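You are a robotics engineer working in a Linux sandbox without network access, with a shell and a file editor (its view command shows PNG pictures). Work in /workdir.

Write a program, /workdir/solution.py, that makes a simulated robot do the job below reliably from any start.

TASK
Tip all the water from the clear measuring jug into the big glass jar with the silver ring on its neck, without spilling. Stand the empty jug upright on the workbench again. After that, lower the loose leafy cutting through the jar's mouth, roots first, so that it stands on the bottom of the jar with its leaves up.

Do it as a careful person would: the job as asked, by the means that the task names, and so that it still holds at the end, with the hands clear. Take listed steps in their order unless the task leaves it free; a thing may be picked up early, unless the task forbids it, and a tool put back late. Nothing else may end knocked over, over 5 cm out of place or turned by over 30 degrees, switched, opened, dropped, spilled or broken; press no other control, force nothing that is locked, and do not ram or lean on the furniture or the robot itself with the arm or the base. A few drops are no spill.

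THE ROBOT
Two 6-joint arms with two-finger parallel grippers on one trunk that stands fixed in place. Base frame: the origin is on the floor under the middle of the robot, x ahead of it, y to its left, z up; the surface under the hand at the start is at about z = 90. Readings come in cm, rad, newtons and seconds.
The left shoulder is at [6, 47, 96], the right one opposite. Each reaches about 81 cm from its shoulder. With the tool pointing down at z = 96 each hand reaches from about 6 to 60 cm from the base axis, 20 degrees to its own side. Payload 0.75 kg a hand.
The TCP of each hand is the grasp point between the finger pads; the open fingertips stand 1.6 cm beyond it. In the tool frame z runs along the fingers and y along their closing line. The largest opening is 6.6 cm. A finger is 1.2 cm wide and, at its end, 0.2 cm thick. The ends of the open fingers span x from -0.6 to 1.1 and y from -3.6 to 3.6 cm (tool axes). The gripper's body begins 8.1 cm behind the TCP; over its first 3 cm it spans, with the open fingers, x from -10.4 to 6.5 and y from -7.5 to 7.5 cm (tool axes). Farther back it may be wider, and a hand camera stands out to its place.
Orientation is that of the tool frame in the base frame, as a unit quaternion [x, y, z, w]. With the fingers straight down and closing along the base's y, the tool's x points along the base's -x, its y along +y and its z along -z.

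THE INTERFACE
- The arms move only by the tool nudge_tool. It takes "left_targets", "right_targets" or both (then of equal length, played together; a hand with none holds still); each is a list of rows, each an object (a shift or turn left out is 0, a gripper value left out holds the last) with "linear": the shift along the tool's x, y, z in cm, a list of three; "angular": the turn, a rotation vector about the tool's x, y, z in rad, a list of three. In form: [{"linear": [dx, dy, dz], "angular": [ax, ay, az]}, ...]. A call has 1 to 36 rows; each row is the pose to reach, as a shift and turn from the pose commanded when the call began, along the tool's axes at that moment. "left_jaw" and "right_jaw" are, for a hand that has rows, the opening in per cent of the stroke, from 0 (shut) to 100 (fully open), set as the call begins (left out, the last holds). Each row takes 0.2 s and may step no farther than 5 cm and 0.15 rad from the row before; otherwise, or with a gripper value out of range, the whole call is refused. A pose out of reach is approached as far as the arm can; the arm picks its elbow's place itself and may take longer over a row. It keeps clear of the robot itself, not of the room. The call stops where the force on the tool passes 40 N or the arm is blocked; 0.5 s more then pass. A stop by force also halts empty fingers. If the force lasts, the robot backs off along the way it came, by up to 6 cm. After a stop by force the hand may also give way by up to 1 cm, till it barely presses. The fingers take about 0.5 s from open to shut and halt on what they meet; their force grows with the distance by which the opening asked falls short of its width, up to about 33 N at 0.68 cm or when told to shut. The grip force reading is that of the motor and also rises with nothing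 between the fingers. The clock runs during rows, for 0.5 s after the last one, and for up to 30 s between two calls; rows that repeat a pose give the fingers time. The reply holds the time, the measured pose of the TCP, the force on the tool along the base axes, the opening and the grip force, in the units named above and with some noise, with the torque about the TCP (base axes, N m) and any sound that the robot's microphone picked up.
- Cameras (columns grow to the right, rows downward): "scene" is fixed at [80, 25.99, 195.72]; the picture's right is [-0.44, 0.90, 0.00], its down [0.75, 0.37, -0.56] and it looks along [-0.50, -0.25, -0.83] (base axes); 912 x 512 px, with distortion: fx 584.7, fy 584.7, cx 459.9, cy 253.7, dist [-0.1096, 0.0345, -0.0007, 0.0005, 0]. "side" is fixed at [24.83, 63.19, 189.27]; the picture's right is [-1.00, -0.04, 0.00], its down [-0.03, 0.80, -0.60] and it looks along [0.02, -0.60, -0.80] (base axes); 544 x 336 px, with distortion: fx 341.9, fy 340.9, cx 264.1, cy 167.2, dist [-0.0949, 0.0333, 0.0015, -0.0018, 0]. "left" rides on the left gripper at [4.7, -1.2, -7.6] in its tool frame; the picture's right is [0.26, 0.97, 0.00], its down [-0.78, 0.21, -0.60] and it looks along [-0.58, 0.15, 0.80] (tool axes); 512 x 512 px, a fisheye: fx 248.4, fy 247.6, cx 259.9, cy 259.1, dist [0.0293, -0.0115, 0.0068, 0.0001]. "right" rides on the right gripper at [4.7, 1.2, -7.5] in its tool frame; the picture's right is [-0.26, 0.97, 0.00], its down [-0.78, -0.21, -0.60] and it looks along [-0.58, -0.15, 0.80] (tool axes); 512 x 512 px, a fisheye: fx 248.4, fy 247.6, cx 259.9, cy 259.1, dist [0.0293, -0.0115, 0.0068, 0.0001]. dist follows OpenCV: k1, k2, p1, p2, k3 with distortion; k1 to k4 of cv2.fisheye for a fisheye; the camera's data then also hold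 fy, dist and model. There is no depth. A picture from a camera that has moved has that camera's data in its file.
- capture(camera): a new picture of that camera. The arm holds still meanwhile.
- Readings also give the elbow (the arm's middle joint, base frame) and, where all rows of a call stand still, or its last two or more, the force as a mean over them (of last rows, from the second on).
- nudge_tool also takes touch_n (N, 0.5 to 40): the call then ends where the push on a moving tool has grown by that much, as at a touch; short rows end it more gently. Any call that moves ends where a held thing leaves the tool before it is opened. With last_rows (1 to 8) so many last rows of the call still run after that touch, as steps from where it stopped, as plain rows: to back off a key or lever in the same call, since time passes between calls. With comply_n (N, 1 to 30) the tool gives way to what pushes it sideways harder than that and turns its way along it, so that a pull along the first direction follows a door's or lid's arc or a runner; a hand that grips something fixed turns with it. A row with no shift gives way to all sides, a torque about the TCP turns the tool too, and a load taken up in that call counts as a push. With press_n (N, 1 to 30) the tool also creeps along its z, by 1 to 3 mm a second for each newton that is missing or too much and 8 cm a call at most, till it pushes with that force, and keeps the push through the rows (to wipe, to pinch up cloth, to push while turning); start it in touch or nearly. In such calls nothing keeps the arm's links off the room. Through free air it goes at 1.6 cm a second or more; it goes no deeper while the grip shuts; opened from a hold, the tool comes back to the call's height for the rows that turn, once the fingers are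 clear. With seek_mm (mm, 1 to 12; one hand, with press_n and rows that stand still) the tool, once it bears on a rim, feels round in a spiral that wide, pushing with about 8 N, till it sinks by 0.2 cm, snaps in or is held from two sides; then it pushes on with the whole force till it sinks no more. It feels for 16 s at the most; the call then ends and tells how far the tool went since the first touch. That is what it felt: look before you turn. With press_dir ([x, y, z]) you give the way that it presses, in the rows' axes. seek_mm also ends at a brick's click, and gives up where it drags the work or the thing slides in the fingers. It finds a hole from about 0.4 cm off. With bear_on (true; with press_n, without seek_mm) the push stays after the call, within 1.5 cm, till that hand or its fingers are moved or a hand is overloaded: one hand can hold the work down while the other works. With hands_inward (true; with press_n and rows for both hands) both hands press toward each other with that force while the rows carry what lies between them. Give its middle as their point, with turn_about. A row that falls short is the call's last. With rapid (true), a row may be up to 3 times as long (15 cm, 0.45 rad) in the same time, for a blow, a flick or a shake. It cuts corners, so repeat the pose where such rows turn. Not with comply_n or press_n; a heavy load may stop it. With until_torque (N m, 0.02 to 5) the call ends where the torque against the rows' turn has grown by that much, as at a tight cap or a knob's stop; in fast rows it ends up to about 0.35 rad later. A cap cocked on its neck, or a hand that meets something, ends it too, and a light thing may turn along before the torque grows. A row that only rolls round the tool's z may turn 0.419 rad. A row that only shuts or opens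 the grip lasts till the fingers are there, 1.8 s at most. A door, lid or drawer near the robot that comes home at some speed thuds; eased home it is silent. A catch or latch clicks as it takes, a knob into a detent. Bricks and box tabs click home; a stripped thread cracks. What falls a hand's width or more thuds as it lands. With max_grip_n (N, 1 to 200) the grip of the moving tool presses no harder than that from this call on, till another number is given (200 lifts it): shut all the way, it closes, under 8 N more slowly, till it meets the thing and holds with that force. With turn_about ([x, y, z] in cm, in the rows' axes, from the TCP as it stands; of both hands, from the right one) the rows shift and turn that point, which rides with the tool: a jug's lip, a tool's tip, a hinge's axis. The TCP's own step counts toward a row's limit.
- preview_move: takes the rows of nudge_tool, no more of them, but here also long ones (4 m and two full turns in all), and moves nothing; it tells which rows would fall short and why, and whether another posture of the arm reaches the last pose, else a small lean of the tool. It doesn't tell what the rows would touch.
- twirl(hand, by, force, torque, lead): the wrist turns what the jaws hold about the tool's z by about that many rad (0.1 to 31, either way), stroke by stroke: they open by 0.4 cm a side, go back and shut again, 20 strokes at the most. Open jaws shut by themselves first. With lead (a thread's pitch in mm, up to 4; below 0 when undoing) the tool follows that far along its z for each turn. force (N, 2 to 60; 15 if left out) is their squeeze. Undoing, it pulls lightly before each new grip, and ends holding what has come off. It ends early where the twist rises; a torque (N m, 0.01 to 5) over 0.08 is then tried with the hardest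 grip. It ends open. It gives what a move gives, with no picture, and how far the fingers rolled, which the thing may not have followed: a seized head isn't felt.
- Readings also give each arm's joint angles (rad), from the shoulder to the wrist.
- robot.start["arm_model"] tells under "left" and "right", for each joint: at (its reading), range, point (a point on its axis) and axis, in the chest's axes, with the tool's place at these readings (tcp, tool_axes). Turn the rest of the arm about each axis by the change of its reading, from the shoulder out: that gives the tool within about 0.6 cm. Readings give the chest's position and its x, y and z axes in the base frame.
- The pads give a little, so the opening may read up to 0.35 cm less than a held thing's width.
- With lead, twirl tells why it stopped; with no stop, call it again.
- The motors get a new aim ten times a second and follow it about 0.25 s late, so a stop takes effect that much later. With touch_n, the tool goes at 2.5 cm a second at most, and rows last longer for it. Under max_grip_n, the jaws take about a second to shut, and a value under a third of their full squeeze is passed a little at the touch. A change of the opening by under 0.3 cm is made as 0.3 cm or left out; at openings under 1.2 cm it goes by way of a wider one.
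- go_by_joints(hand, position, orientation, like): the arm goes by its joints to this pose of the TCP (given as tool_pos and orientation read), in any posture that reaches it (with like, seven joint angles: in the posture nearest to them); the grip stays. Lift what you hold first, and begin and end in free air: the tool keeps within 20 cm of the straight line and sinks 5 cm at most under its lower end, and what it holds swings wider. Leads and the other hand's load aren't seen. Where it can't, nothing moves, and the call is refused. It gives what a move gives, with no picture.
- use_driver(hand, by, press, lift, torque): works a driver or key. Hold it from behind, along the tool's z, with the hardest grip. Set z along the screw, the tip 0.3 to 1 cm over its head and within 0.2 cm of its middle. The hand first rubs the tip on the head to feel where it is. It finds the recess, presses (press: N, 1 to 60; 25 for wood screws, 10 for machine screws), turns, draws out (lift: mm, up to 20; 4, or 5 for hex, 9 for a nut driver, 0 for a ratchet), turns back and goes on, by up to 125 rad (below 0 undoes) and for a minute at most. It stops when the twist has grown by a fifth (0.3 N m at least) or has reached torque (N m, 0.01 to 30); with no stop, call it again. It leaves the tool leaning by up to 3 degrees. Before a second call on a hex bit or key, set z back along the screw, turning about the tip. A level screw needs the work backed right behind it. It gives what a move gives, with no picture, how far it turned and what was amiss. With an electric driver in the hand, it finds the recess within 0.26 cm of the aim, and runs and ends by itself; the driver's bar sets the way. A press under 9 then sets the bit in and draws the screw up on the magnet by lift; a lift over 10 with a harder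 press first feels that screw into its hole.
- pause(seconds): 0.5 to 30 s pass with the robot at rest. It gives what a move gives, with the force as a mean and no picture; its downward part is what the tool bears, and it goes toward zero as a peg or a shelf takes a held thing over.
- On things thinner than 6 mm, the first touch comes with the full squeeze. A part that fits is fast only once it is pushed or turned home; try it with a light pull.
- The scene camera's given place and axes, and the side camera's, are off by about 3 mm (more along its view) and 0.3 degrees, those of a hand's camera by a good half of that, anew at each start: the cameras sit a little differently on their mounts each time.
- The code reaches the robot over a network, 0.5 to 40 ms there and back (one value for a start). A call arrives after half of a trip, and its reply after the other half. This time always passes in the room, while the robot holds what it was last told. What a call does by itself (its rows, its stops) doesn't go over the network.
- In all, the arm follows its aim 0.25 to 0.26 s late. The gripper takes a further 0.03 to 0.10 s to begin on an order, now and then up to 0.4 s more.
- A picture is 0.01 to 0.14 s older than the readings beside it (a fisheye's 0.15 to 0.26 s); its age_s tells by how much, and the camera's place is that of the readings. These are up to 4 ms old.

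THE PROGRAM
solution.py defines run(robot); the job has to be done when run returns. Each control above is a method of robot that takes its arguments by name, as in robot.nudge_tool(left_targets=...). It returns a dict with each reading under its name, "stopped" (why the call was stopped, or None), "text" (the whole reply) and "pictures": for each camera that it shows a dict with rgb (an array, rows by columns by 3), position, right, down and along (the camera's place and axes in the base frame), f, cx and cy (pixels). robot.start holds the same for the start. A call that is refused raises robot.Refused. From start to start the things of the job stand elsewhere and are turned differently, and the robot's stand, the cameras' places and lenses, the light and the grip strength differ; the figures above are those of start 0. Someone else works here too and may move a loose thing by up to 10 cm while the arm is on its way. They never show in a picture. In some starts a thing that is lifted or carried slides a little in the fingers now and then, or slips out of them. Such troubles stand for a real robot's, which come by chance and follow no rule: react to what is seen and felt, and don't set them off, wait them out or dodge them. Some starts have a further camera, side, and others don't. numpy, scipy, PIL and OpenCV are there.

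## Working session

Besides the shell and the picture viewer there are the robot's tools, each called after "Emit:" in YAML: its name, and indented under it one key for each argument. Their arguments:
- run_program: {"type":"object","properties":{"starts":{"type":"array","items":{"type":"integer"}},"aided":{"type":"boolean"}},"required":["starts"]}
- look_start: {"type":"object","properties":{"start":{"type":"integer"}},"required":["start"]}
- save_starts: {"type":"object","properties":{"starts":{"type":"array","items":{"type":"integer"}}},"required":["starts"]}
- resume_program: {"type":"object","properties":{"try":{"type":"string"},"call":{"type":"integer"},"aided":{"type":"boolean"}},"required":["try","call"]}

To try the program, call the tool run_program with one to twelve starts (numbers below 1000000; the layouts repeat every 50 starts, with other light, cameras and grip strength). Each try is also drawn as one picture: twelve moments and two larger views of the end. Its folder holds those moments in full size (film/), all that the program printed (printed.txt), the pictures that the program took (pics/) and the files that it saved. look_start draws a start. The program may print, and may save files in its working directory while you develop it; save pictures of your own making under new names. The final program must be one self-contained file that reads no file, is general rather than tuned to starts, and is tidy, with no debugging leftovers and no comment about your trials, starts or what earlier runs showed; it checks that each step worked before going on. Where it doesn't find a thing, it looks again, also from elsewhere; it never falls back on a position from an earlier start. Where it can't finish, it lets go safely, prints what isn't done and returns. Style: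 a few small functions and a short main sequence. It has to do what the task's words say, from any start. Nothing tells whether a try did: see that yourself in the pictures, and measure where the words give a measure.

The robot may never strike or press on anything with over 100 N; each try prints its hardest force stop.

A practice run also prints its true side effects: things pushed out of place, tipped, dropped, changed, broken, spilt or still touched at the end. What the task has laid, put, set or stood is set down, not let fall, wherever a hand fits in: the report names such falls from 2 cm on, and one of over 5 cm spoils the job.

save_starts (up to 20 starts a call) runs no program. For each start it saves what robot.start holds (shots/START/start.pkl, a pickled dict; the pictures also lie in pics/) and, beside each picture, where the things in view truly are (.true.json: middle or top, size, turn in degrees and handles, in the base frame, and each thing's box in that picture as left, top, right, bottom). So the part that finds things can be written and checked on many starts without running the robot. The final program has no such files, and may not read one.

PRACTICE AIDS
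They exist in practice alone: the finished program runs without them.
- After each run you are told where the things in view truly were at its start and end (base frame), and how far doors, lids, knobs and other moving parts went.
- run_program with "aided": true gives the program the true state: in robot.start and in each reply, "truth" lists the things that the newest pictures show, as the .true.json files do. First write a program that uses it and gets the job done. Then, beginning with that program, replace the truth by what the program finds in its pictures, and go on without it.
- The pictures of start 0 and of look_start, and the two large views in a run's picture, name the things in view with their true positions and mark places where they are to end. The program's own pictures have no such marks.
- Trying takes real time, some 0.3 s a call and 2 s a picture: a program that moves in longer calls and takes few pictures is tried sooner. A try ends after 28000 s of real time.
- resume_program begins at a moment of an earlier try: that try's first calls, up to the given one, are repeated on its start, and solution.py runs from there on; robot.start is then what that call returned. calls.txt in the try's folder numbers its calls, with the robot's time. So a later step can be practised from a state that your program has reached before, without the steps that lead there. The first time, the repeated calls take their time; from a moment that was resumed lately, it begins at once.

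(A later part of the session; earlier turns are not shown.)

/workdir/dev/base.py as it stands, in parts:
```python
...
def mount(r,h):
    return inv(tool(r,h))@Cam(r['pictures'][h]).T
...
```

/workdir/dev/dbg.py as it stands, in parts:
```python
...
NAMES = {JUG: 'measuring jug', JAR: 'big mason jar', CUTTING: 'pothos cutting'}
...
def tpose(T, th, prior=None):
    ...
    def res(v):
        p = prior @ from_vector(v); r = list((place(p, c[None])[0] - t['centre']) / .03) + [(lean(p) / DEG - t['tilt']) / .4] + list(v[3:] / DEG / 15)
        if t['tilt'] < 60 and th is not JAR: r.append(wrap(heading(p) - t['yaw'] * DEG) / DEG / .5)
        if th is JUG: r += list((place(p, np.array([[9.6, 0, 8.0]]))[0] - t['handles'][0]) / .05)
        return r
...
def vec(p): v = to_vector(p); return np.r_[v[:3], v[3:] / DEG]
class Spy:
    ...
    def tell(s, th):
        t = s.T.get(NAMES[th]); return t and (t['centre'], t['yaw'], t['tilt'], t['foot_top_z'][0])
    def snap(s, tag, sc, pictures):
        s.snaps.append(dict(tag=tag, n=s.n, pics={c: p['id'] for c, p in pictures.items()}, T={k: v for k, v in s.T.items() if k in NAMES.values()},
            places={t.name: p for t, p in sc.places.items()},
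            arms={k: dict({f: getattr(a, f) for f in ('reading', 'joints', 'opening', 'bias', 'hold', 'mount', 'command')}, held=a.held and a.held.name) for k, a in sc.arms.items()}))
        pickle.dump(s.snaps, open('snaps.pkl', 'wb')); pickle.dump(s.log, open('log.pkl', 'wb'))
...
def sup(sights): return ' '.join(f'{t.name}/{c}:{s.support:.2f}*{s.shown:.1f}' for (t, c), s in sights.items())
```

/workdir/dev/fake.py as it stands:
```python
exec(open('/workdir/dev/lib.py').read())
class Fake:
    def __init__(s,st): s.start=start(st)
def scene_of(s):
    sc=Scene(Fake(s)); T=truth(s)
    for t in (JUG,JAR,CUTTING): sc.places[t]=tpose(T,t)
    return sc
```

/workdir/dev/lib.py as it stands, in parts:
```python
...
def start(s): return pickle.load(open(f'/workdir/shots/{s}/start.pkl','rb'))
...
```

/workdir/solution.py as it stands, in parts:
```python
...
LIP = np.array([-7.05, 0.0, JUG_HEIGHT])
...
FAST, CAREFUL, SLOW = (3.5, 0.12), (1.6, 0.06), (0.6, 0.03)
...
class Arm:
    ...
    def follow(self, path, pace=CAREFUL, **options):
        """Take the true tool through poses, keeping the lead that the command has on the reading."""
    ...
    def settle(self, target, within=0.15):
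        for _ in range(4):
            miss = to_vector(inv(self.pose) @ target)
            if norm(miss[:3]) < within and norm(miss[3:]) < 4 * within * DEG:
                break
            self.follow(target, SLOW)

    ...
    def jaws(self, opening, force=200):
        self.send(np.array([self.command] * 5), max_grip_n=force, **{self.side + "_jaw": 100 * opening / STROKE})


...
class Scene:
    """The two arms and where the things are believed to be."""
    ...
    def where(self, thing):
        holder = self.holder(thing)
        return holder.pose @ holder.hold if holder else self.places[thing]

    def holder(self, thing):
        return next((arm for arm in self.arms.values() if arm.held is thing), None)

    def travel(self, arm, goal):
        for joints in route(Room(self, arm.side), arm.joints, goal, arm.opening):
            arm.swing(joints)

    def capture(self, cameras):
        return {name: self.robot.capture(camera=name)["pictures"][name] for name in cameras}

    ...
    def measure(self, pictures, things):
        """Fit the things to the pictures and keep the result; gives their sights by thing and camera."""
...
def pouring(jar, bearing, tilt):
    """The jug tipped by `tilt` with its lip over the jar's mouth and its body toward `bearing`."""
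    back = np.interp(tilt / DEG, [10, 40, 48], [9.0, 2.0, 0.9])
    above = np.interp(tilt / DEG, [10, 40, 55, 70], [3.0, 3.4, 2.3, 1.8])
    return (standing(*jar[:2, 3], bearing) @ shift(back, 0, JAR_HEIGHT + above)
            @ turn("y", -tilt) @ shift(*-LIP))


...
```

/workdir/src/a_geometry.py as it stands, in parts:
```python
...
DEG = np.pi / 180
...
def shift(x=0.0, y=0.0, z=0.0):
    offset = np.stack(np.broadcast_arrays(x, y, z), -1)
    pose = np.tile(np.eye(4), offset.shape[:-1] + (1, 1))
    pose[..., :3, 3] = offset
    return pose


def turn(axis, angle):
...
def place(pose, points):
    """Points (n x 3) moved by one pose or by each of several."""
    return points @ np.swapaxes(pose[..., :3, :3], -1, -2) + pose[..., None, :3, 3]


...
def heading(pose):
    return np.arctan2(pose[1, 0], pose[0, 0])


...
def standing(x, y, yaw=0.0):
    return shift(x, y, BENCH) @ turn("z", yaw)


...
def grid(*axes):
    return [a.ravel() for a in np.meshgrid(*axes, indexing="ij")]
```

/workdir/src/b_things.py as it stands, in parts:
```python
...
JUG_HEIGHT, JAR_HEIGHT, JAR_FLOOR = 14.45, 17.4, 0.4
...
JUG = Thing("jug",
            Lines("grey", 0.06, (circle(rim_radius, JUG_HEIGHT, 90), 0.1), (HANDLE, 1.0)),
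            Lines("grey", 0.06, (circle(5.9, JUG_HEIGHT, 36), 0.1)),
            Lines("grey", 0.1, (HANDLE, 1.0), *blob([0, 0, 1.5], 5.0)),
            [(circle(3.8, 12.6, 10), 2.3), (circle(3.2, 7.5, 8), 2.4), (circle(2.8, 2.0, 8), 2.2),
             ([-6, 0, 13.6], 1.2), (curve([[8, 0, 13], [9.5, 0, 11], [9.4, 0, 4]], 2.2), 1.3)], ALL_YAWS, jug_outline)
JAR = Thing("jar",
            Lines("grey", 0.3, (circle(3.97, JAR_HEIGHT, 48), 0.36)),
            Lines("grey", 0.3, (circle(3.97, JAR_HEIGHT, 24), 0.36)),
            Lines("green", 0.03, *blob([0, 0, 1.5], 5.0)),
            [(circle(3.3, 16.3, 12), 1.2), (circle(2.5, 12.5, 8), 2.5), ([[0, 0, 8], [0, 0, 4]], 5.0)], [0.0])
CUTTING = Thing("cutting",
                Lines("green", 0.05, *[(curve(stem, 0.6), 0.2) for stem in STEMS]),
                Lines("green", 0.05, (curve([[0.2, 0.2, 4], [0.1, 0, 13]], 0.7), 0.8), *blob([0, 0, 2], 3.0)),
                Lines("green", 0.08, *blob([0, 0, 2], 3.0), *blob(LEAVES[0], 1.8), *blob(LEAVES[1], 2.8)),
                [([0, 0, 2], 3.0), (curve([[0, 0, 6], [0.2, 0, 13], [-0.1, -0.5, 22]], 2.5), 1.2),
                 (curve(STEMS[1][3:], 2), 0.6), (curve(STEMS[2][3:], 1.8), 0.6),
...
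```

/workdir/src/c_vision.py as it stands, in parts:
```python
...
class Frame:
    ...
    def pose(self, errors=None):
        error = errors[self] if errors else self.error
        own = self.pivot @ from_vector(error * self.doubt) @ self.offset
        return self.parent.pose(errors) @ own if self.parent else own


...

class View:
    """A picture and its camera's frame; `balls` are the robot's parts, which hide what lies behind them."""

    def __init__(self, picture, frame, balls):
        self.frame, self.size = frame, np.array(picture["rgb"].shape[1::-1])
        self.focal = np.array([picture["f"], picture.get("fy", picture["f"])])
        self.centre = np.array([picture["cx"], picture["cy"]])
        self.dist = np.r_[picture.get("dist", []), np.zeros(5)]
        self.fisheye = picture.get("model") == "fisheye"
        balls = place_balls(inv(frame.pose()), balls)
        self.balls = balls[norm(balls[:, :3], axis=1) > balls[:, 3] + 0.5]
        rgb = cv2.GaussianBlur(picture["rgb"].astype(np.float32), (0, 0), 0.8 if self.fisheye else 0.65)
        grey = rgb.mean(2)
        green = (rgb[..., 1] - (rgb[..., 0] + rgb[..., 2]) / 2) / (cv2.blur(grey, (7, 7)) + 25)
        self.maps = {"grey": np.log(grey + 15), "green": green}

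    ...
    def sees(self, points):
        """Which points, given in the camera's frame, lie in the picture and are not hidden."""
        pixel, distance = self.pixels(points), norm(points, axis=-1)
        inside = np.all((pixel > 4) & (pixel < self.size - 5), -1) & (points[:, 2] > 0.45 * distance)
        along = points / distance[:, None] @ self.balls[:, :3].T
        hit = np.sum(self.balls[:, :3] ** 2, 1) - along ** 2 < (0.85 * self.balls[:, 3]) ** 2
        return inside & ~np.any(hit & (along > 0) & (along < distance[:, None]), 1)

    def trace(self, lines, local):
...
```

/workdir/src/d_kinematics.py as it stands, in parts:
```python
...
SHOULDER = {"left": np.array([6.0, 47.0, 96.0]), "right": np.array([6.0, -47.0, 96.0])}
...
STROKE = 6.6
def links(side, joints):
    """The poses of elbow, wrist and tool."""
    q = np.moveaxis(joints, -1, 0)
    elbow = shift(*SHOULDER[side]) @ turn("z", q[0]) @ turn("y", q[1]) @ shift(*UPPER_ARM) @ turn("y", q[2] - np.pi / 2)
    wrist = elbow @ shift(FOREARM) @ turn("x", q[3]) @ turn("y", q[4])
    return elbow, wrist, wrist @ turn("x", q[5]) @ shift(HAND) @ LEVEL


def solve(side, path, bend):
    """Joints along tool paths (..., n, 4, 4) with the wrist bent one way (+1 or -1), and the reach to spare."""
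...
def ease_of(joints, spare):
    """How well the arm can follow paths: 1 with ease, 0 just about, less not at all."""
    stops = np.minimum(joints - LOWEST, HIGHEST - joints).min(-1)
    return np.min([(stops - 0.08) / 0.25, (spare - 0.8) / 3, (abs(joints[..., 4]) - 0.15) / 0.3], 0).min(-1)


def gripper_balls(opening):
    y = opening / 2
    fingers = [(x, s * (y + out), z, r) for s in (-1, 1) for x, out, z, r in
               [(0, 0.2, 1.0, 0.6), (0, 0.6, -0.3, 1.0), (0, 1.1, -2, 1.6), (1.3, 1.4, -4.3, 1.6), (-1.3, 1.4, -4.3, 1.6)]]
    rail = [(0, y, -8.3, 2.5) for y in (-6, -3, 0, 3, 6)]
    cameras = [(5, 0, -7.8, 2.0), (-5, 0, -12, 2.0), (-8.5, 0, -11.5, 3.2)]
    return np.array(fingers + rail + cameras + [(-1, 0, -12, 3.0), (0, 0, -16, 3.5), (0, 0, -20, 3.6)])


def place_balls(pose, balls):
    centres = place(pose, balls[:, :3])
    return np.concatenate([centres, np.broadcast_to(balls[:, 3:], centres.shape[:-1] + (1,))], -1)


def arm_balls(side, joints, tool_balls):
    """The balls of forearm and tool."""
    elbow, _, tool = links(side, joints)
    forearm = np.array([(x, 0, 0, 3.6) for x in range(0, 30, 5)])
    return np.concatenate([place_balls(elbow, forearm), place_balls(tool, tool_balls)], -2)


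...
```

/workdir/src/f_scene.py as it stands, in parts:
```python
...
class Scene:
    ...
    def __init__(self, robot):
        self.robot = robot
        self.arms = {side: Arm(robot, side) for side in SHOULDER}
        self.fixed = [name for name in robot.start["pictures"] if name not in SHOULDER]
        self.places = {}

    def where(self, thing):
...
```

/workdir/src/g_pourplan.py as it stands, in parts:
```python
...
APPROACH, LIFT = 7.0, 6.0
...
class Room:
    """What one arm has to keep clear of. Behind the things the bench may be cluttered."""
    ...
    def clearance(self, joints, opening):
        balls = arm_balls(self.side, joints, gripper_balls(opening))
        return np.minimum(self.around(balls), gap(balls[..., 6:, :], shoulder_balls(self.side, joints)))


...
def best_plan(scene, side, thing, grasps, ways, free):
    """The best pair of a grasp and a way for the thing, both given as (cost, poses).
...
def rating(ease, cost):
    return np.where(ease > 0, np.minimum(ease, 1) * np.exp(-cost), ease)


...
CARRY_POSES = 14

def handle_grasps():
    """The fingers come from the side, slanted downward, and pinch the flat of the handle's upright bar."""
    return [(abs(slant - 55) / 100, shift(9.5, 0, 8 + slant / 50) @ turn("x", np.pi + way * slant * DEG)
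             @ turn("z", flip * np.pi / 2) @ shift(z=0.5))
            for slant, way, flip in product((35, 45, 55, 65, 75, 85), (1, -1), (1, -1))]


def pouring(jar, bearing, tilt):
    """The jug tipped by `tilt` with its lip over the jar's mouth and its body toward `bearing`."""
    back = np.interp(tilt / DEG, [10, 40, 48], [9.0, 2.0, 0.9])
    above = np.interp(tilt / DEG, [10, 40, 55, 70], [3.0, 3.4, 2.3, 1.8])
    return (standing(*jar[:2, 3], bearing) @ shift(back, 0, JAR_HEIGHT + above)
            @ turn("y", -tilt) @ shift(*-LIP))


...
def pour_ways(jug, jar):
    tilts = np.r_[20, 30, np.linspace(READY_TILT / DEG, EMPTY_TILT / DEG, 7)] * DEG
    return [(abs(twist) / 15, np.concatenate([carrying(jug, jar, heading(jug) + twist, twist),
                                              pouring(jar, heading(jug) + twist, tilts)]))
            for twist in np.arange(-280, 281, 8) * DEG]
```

View /workdir/pics/a.png

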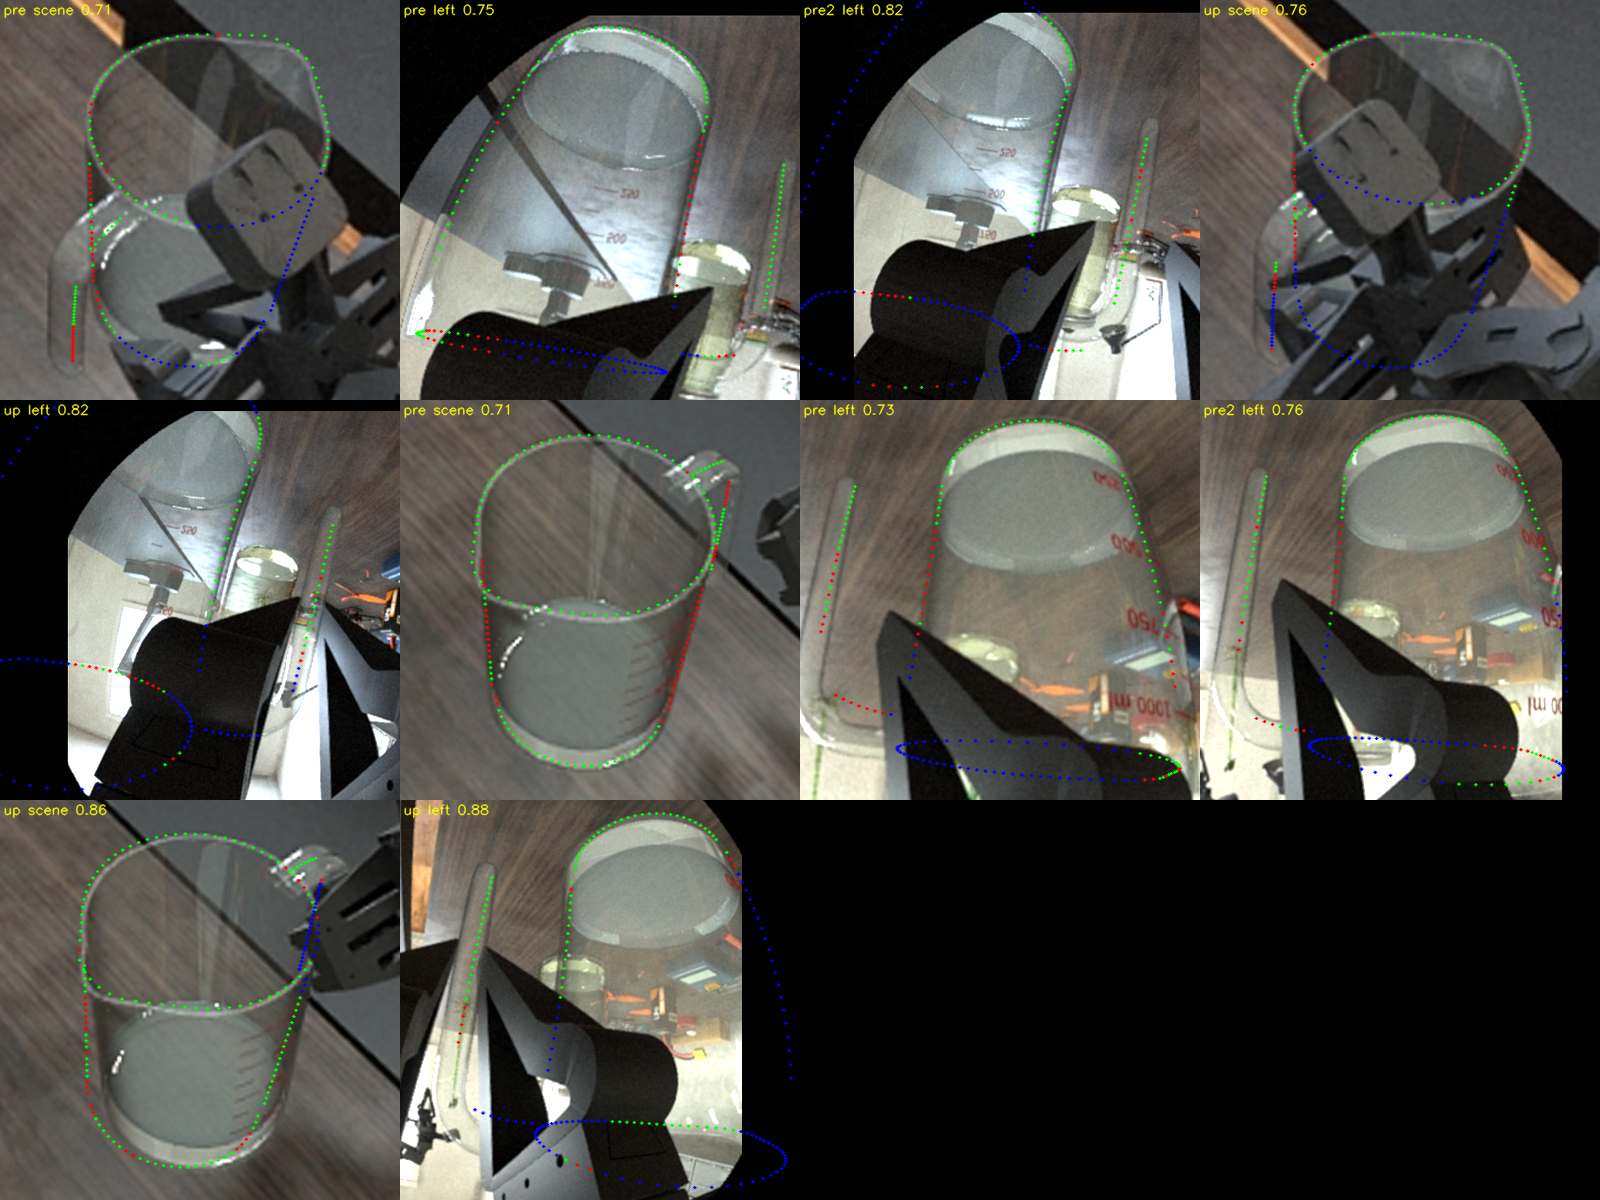

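```bash
cd /workdir; python3 - <<'E'
s=open('src/g_pourplan.py').read()
i=s.index('def handle_grasps'); j=s.index('def pouring')
s=s[:i]+'''def aimed(point, azimuth, dip):
    """The tool at a point, pointing along `azimuth` and down by `dip`, with its camera below the fingers."""
    return shift(*point) @ turn("z", azimuth) @ turn("y", np.pi / 2 + dip)


def handle_grasps():
    """The fingers come from one side, slanted downward, and pinch the flat of the handle's upright bar."""
    return [(abs(dip - 28) / 100, aimed((9.5, -0.6 * way, min(9.7, 10.9 - dip / 24)), way * np.pi / 2, dip * DEG))
            for dip, way in product(range(5, 56, 10), (1, -1))]


'''+s[j:]
s+='''PLANT_POSES = 11


def stem_grasps():
    """The fingers pinch the upright stem below its leaf or, for more reach, the bare stem that bends over."""
    upright = [(abs(dip - 22) / 100 + abs(off) / 400, aimed((-0.1, -0.55, 21.0), (201 + off) * DEG, dip * DEG))
               for off, dip in product(range(-90, 91, 15), (2, 12, 22, 32))]
    return upright + [(1.0, aimed((-9.0, -2.65, 20.4), 9 * DEG, dip * DEG)) for dip in (-10, 5, 20)]


def over_jar(jar, yaw, height):
    """The cutting upright on the jar's axis, with its roots so high above the bench."""
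    return standing(*jar[:2, 3], yaw) @ shift(z=height)


def plant_ways(cutting, jar):
    share = np.linspace(0, 1, PLANT_POSES - 1)
    spots = cutting[:2, 3] + share[:, None] * (jar[:2, 3] - cutting[:2, 3])
    heights = np.interp(-norm(spots - jar[:2, 3], axis=1), [-16, -10], [LIFT, JAR_HEIGHT + 2.2])
    return [(abs(twist) / 15, np.concatenate([
        [cutting], standing(*spots.T, heading(cutting) + share * twist) @ shift(z=heights),
        over_jar(jar, heading(cutting) + twist, np.linspace(JAR_HEIGHT, JAR_FLOOR, 5))]))
        for twist in np.arange(-200, 201, 10) * DEG]


def lookout(scene, side, points, busy):
    """Joints from which this hand's camera has a good view of the points, while `busy` balls are in use."""
    room, arm, target = Room(scene, side), scene.arms[side], points.mean(0)
    room.balls = np.vstack([room.balls, busy.reshape(-1, 4)])
    azimuth, dip, distance, roll, off = grid(np.arange(0, 360, 15) * DEG, np.array([25, 38, 52]) * DEG,
                                             [24, 31, 40], [0, np.pi], np.array([0, 25, 45]) * DEG)
    eyes = aimed(target, azimuth, dip) @ shift(z=-distance)
    tools = eyes @ turn("z", roll) @ turn("y", off) @ shift(*-arm.mount[:3, 3])
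    crossing = norm(np.cross(eyes[:, :3, 2], scene.eye - target), axis=1) / norm(scene.eye - target)
    cost = distance / 40 + off / 3 + abs(dip - 45 * DEG) + (1 - crossing)
    best = 0, None
    for bend in 1, -1:
        joints, spare = solve(side, tools[:, None], bend)
        bound = rating(ease_of(joints, spare), cost)
        for i in np.argsort(-bound):
            if bound[i] <= best[0]:
                break
            balls = arm_balls(side, joints[i, 0], gripper_balls(STROKE))
            seen = unhidden(eyes[i, :3, 3], points, np.vstack([balls, busy[0]])).mean() * unhidden(scene.eye, points, balls).mean()
            score = min(bound[i], rating((room.clearance(joints[i, 0], STROKE) - 2.5) / 2, cost[i])) * seen ** 3
            if score > best[0]:
                best = score, joints[i, 0]
    return best[1]


'''
open('src/g_pourplan.py','w').write(s)

s=open('src/c_vision.py').read()
s=s.replace('''        balls = place_balls(inv(frame.pose()), balls)
        self.balls = balls[norm(balls[:, :3], axis=1) > balls[:, 3] + 0.5]
''','''        self.balls = place_balls(inv(frame.pose()), balls)
''')
s=s.replace('''        along = points / distance[:, None] @ self.balls[:, :3].T
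        hit = np.sum(self.balls[:, :3] ** 2, 1) - along ** 2 < (0.85 * self.balls[:, 3]) ** 2
        return inside & ~np.any(hit & (along > 0) & (along < distance[:, None]), 1)
''','''        return inside & unhidden(np.zeros(3), points, self.balls)
''')
s=s.replace('''class View:''','''def unhidden(eye, points, balls):
    """Which points no ball hides from the eye."""
    balls = balls[norm(balls[:, :3] - eye, axis=1) > balls[:, 3] + 0.5]
    distance = norm(points - eye, axis=1)[:, None]
    along = (points - eye) / distance @ (balls[:, :3] - eye).T
    hit = np.sum((balls[:, :3] - eye) ** 2, 1) - along ** 2 < (0.9 * balls[:, 3]) ** 2
    return ~np.any(hit & (along > 0) & (along < distance), 1)


class View:''')
open('src/c_vision.py','w').write(s)
s=open('src/f_scene.py').read()
s=s.replace("        self.places = {}\n","        self.eye, self.places = np.array(robot.start[\"pictures\"][\"scene\"][\"position\"]), {}\n")
open('src/f_scene.py','w').write(s)
s=open('src/d_kinematics.py').read()
s=s.replace("(1.3, 1.4, -4.3, 1.6), (-1.3, 1.4, -4.3, 1.6)]]","(1.3, 1.4, -4.3, 1.6), (-1.3, 1.4, -4.3, 1.6),\n                (1.5, 2.6, -5.8, 1.6), (-1.5, 2.6, -5.8, 1.6)]]")
open('src/d_kinematics.py','w').write(s)
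E
cat > dev/p5.py <<'E'
exec(open('/workdir/dev/fake.py').read())
for s in range(30):
    sc=scene_of(s); t=time.time(); jar=sc.places[JAR]
    p=best_plan(sc,'left',JUG,handle_grasps(),pour_ways(sc.places[JUG],jar),slice(1,CARRY_POSES))
    def lk(side,pts,busy):
        j=lookout(sc,side,pts,busy)
        if j is None: return None
        e=(links(side,j)[2]@sc.arms[side].mount)[:3,3]-pts.mean(0); return f'az {np.arctan2(-e[1],-e[0])/DEG:.0f} el {np.arcsin(e[2]/norm(e))/DEG:.0f} d {norm(e):.0f} x{links(side,j)[2][2,0]:.1f}'
    busy=lambda p,th,k: np.concatenate([arm_balls(p.side,p.joints[k+1:],gripper_balls(1)),place_balls(p.way[k:],th.balls)],1)
    k=CARRY_POSES+3
    a=lk('right',np.vstack([place(jar,JAR.lines.points),place(p.way[k],JUG.lines.points)]),busy(p,JUG,k)[:,:-len(JUG.balls)]); t1=time.time()
    Q=[best_plan(sc,side,CUTTING,stem_grasps(),plant_ways(sc.places[CUTTING],jar),slice(1,PLANT_POSES)) for side in ('right','left')]; q=max(Q,key=lambda q:q.score)
    k=PLANT_POSES-1
    b=lk('left' if q.side=='right' else 'right',np.vstack([place(jar,JAR.lines.points),place(q.way[k],CUTTING.lines.points[CUTTING.lines.points[:,2]<14])]),busy(q,CUTTING,k)[:,:-len(CUTTING.balls)])
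    print(s,f'jug {p.score:.2f}',a,f'{t1-t:.1f}s | cut {Q[0].score:.2f} {Q[1].score:.2f} x {q.grasp[0,3]:.0f} dip {-np.arcsin(q.grasp[2,2])/DEG:.0f} az {np.arctan2(q.grasp[1,2],q.grasp[0,2])/DEG%360:.0f} J5 {q.joints[0,4]:.1f} D {norm(jar[:2,3]-SHOULDER["right"][:2]):.0f} d {norm(sc.places[CUTTING][:2,3]-SHOULDER["right"][:2]):.0f}',b,f'{time.time()-t1:.1f}s')
E
python3 dev/p5.py
```

```text
0 jug 0.83 az 75 el 38 d 40 x0.8 0.2s | cut 0.16 -1.33 x -0 dip 2 az 291 J5 1.8 D 66 d 33 az -30 el 38 d 24 x0.8 0.2s
1 jug 0.51 az 75 el 52 d 24 x0.6 0.1s | cut 0.28 -0.16 x -0 dip 12 az 186 J5 2.0 D 60 d 45 az -30 el 38 d 24 x0.8 0.3s
2 jug 0.95 az 90 el 38 d 24 x-0.8 0.1s | cut 0.31 0.28 x -0 dip 22 az 201 J5 1.8 D 56 d 43 az -15 el 38 d 31 x0.8 0.4s
3 jug 0.85 az 75 el 38 d 24 x-0.8 0.1s | cut 0.25 -0.82 x -0 dip 22 az 141 J5 1.9 D 56 d 43 az -15 el 38 d 24 x0.8 0.3s
4 jug 0.87 az 75 el 38 d 24 x0.8 0.1s | cut 0.33 -4.87 x -0 dip 22 az 201 J5 0.9 D 56 d 31 az -105 el 25 d 24 x0.9 0.4s
5 jug 0.96 az 45 el 38 d 24 x0.8 0.1s | cut 0.29 0.22 x -0 dip 22 az 201 J5 1.9 D 55 d 29 az -15 el 38 d 31 x0.8 0.4s
6 jug 0.52 az 105 el 52 d 24 x0.6 0.1s | cut 0.34 -0.03 x -0 dip 22 az 201 J5 1.0 D 54 d 41 az -30 el 38 d 31 x0.8 0.5s
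7 jug 0.87 az 75 el 52 d 24 x0.6 0.0s | cut 0.23 -2.38 x -0 dip 12 az 246 J5 2.0 D 62 d 33 az -15 el 38 d 31 x0.8 0.1s
8 jug 0.93 az 75 el 38 d 24 x0.8 0.1s | cut 0.26 -0.91 x -0 dip 22 az 246 J5 2.0 D 45 d 37 az -90 el 38 d 24 x0.8 0.4s
9 jug 0.87 az 90 el 25 d 31 x0.9 0.0s | cut -1.50 0.13 x -9 dip -10 az 9 J5 -0.8 D 75 d 38 az 90 el 38 d 31 x1.0 0.1s
10 jug 0.79 az 90 el 38 d 31 x0.8 0.1s | cut 0.26 -2.17 x -0 dip 12 az 231 J5 1.7 D 62 d 35 az -15 el 38 d 31 x0.8 0.1s
11 jug 0.80 az 90 el 38 d 24 x-0.8 0.0s | cut 0.28 0.12 x -0 dip 22 az 141 J5 1.7 D 58 d 44 az -105 el 38 d 24 x0.8 0.2s
12 jug 0.79 az 75 el 38 d 24 x-0.8 0.0s | cut 0.28 0.12 x -0 dip 22 az 171 J5 2.0 D 59 d 41 az -30 el 38 d 24 x0.8 0.2s
13 jug 0.88 az 75 el 38 d 40 x0.8 0.1s | cut 0.23 0.00 x -0 dip 2 az 156 J5 2.0 D 66 d 45 az -15 el 38 d 24 x0.8 0.1s
14 jug 0.93 az 90 el 38 d 40 x0.8 0.1s | cut 0.21 -0.09 x -0 dip 22 az 111 J5 2.1 D 60 d 43 az -105 el 38 d 24 x0.8 0.2s
15 jug 0.79 az 90 el 38 d 31 x0.8 0.1s | cut 0.29 0.24 x -0 dip 12 az 201 J5 0.8 D 59 d 48 az -105 el 38 d 24 x0.8 0.2s
16 jug 0.83 az 45 el 25 d 24 x0.9 0.1s | cut 0.31 -0.39 x -0 dip 22 az 216 J5 1.9 D 45 d 31 az -90 el 38 d 24 x0.8 0.4s
17 jug 0.84 az 120 el 38 d 24 x0.8 0.0s | cut 0.31 -2.47 x -0 dip 22 az 216 J5 2.0 D 58 d 27 az -105 el 38 d 24 x0.8 0.2s
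18 jug 0.75 az 105 el 38 d 31 x0.8 0.1s | cut 0.31 -0.12 x -0 dip 22 az 201 J5 1.4 D 58 d 38 az -15 el 38 d 24 x0.8 0.3s
19 jug 0.73 az 75 el 52 d 24 x0.6 0.1s | cut 0.25 0.32 x -0 dip 12 az 201 J5 0.4 D 64 d 42 az 30 el 38 d 24 x0.8 0.2s
20 jug 0.95 az 90 el 38 d 31 x0.8 0.1s | cut 0.26 0.09 x -0 dip 12 az 201 J5 1.8 D 61 d 47 az -0 el 38 d 24 x0.8 0.2s
21 jug 0.93 az 105 el 38 d 31 x1.0 0.1s | cut 0.24 0.32 x -0 dip 22 az 216 J5 0.4 D 61 d 39 az 60 el 38 d 24 x-0.8 0.3s
22 jug 0.87 az 45 el 38 d 24 x-0.8 0.1s | cut 0.24 0.11 x -0 dip 22 az 276 J5 1.6 D 57 d 48 az -75 el 38 d 24 x-0.8 0.2s
23 jug 0.81 az 90 el 52 d 24 x0.6 0.1s | cut 0.31 -0.66 x -0 dip 22 az 201 J5 1.8 D 53 d 30 az -120 el 38 d 24 x0.8 0.4s
24 jug 0.92 az 30 el 25 d 40 x0.9 0.1s | cut 0.26 -2.38 x -0 dip 2 az 201 J5 1.1 D 64 d 34 az -105 el 38 d 24 x0.8 0.2s
25 jug 0.95 az 105 el 38 d 24 x0.8 0.1s | cut 0.26 0.24 x -0 dip 22 az 261 J5 2.0 D 54 d 34 az -15 el 25 d 24 x0.9 0.2s
26 jug -0.33 az 60 el 38 d 31 x0.8 0.1s | cut 0.24 -0.93 x -0 dip 2 az 156 J5 1.6 D 66 d 57 az -30 el 38 d 24 x0.8 0.1s
27 jug 0.93 az 105 el 38 d 24 x-0.8 0.1s | cut 0.31 0.24 x -0 dip 22 az 201 J5 1.0 D 54 d 44 az -120 el 38 d 24 x0.8 0.5s
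28 jug 0.83 az 90 el 52 d 24 x0.6 0.1s | cut 0.29 0.33 x -0 dip 22 az 186 J5 0.5 D 61 d 42 az 30 el 38 d 24 x0.8 0.3s
29 jug -1.49 az 90 el 38 d 31 x0.8 0.2s | cut 0.33 -0.10 x -0 dip 22 az 201 J5 1.0 D 55 d 43 az -90 el 38 d 24 x0.8 0.4s
```

```bash
cd /workdir; sed -i 's|list(v\[3:\] / DEG / 15)|list(v[3:] / DEG / [.5 if th is JUG else 5, 5, 5])|' dev/dbg.py
cat > dev/e5.py <<'E'
def run(robot):
    robot=Spy(robot); sc=Scene(robot); L=sc.arms['left']; R=sc.arms['right']; ALL=('scene','side','left','right')
    for th in NAMES: sc.places[th]=tpose(robot.T,th)
    def look(tag,cams=('scene',),th=JUG):
        pics=sc.capture(cams); robot.snap(tag,sc,pics); arm=sc.holder(th)
        if arm and th is JUG:
            p=tpose(robot.T,JUG,sc.where(JUG)); q=sc.where(JUG)
            print(robot.n,tag,'tool in jug vs plan',vec(inv(plan.grasp)@inv(p)@L.pose),'w',L.opening,'lip',place(p,LIP[None])[0]-sc.places[JAR][:3,3],'liperr',place(p,LIP[None])[0]-place(q,LIP[None])[0],robot.tell(JUG))
        elif arm:
            S=sc.measure(pics,[JAR,CUTTING]); q=sc.where(CUTTING); p=tpose(robot.T,CUTTING,q)
            print(robot.n,tag,sup(S),'\n     w',arm.opening,'root vs jar',q[:3,3]-sc.places[JAR][:3,3],'true',p[:3,3]-tpose(robot.T,JAR)[:3,3],'grasp',vec(inv(plan.grasp)@inv(arm.hold)),'bias',vec(arm.bias),robot.tell(CUTTING))
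        else:
            for t in NAMES:
                if not sc.holder(t): sc.places[t]=tpose(robot.T,t)
            if th is CUTTING and tag.startswith('cpre'): S=sc.measure(pics,[CUTTING]); print('    ',sup(S),vec(sc.arms[plan.side].bias))
            print(robot.n,tag,robot.tell(th),robot.tell(JAR))
    for a in (L,R): a.follow(shift(z=10)@a.pose,FAST)
    for _ in range(3):
        jar=sc.places[JAR]
        plan=best_plan(sc,'left',JUG,handle_grasps(),pour_ways(sc.places[JUG],jar),slice(1,CARRY_POSES)); print('plan',plan.score,'slant',np.arccos(-plan.grasp[2,2])/DEG)
        k=CARRY_POSES+3; L.jaws(3.0)
        sc.travel(R,lookout(sc,'right',np.vstack([place(jar,JAR.lines.points),place(plan.way[k],JUG.lines.points)]),np.vstack([arm_balls('left',plan.joints[k+1:],gripper_balls(1))])))
        sc.travel(L,plan.joints[0]); look('pre',ALL)
        if norm(sc.places[JUG][:3,3]-plan.way[0][:3,3])<1: break
    g=plan.grasp; jug=sc.places[JUG]
    L.follow(jug@g@shift(z=-3.5)); L.settle(jug@g@shift(z=-3.5),.25); look('pre2',('left','scene'))
    L.follow(jug@g@shift(z=.3)); print(' miss',vec(inv(jug@g)@L.pose)); look('at',('left',))
    L.jaws(0); L.held,L.hold=JUG,inv(L.pose)@sc.places[JUG]; look('shut',('scene','left')); L.hold=inv(L.pose)@tpose(robot.T,JUG)
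    L.follow(plan.way[1]@inv(L.hold)); look('up',('scene','side','left'))
    L.follow(plan.way[2:CARRY_POSES]@inv(L.hold)); look('near',ALL)
    b=heading(plan.way[CARRY_POSES]); t0=10
    for t in (40,54,78,102):
        path=pouring(sc.places[JAR],b,np.linspace(t0,t,7)[1:]*DEG)@inv(L.hold); t0=t
        L.follow(path,(.4,.012) if t>55 else CAREFUL)
        if t==54: L.settle(path[-1],.25)
        look(f'tilt{t}',ALL if t<100 else ('scene',))
    robot.pause(seconds=2)
    L.follow(plan.way[-1:0:-1]@inv(L.hold)); look('above',('scene','left'))
    L.follow(shift(z=1)@jug@inv(L.hold)); L.settle(shift(z=1)@jug@inv(L.hold),.25); look('low',('scene','left')); L.follow(shift(z=-.5)@jug@inv(L.hold),SLOW); look('down')
    L.held=None; L.jaws(3); L.follow(L.pose@shift(z=-7)); look('left',('scene','left'))
    for a in (L,R): sc.travel(a,a.home*[1,1,1,1,1,1]-[0,.1,.2,0,0,0])
    look('between',ALL,CUTTING)
    for _ in range(3):
        jar=sc.places[JAR]
        plan=max([best_plan(sc,side,CUTTING,stem_grasps(),plant_ways(sc.places[CUTTING],jar),slice(1,PLANT_POSES)) for side in ('right','left')],key=lambda q:q.score)
        A=sc.arms[plan.side]; O=L if A is R else R; print('plan',plan.side,plan.score,plan.grasp[:3,3]); A.jaws(2.8); O.jaws(6.6)
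        sc.travel(A,plan.joints[0]); look('cpre',('scene','side',A.side),CUTTING)
        if norm(sc.places[CUTTING][:3,3]-plan.way[0][:3,3])<1.5: break
    k=PLANT_POSES-1; g=plan.grasp
    sc.travel(O,lookout(sc,O.side,np.vstack([place(jar,JAR.lines.points),place(plan.way[k],CUTTING.lines.points[CUTTING.lines.points[:,2]<14])]),arm_balls(A.side,plan.joints[k+1:],gripper_balls(1))))
    c=sc.places[CUTTING]; A.follow(c@g@shift(z=-3.5)); look('cpre2',(A.side,'scene'),CUTTING)
    c=sc.places[CUTTING]; A.settle(c@g@shift(z=-3.5),.25); A.follow(c@g@shift(z=.3)); print(' miss',vec(inv(c@g)@A.pose)); look('cat',(A.side,),CUTTING)
    A.jaws(0); A.held,A.hold=CUTTING,inv(A.pose)@c; look('cshut',('scene',A.side),CUTTING)
    A.follow(plan.way[1]@inv(A.hold)); look('cup',ALL,CUTTING)
    A.follow(plan.way[2:k+1]@inv(A.hold)); yaw=heading(plan.way[k]); look('cover',ALL,CUTTING)
    for h in (18.6,18.6,15.5,11):
        tgt=over_jar(sc.places[JAR],yaw,h)@inv(A.hold); A.follow(tgt,SLOW); print(' miss',(A.pose@A.hold)[:3,3]-(tgt@A.hold)[:3,3]); A.settle(tgt); print(' miss',(A.pose@A.hold)[:3,3]-(tgt@A.hold)[:3,3]); look(f'ch{h}',('scene',O.side),CUTTING)
    A.follow(over_jar(sc.places[JAR],yaw,.1)@inv(A.hold),SLOW); look('cdown',ALL,CUTTING)
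    A.held=None; A.jaws(2.8); look('copen',('scene',),CUTTING); A.follow(A.pose@shift(z=-7)); look('cend',ALL,CUTTING)
E
cat src/*.py dev/dbg.py dev/e5.py > solution.py
```

```text
(no output)
```

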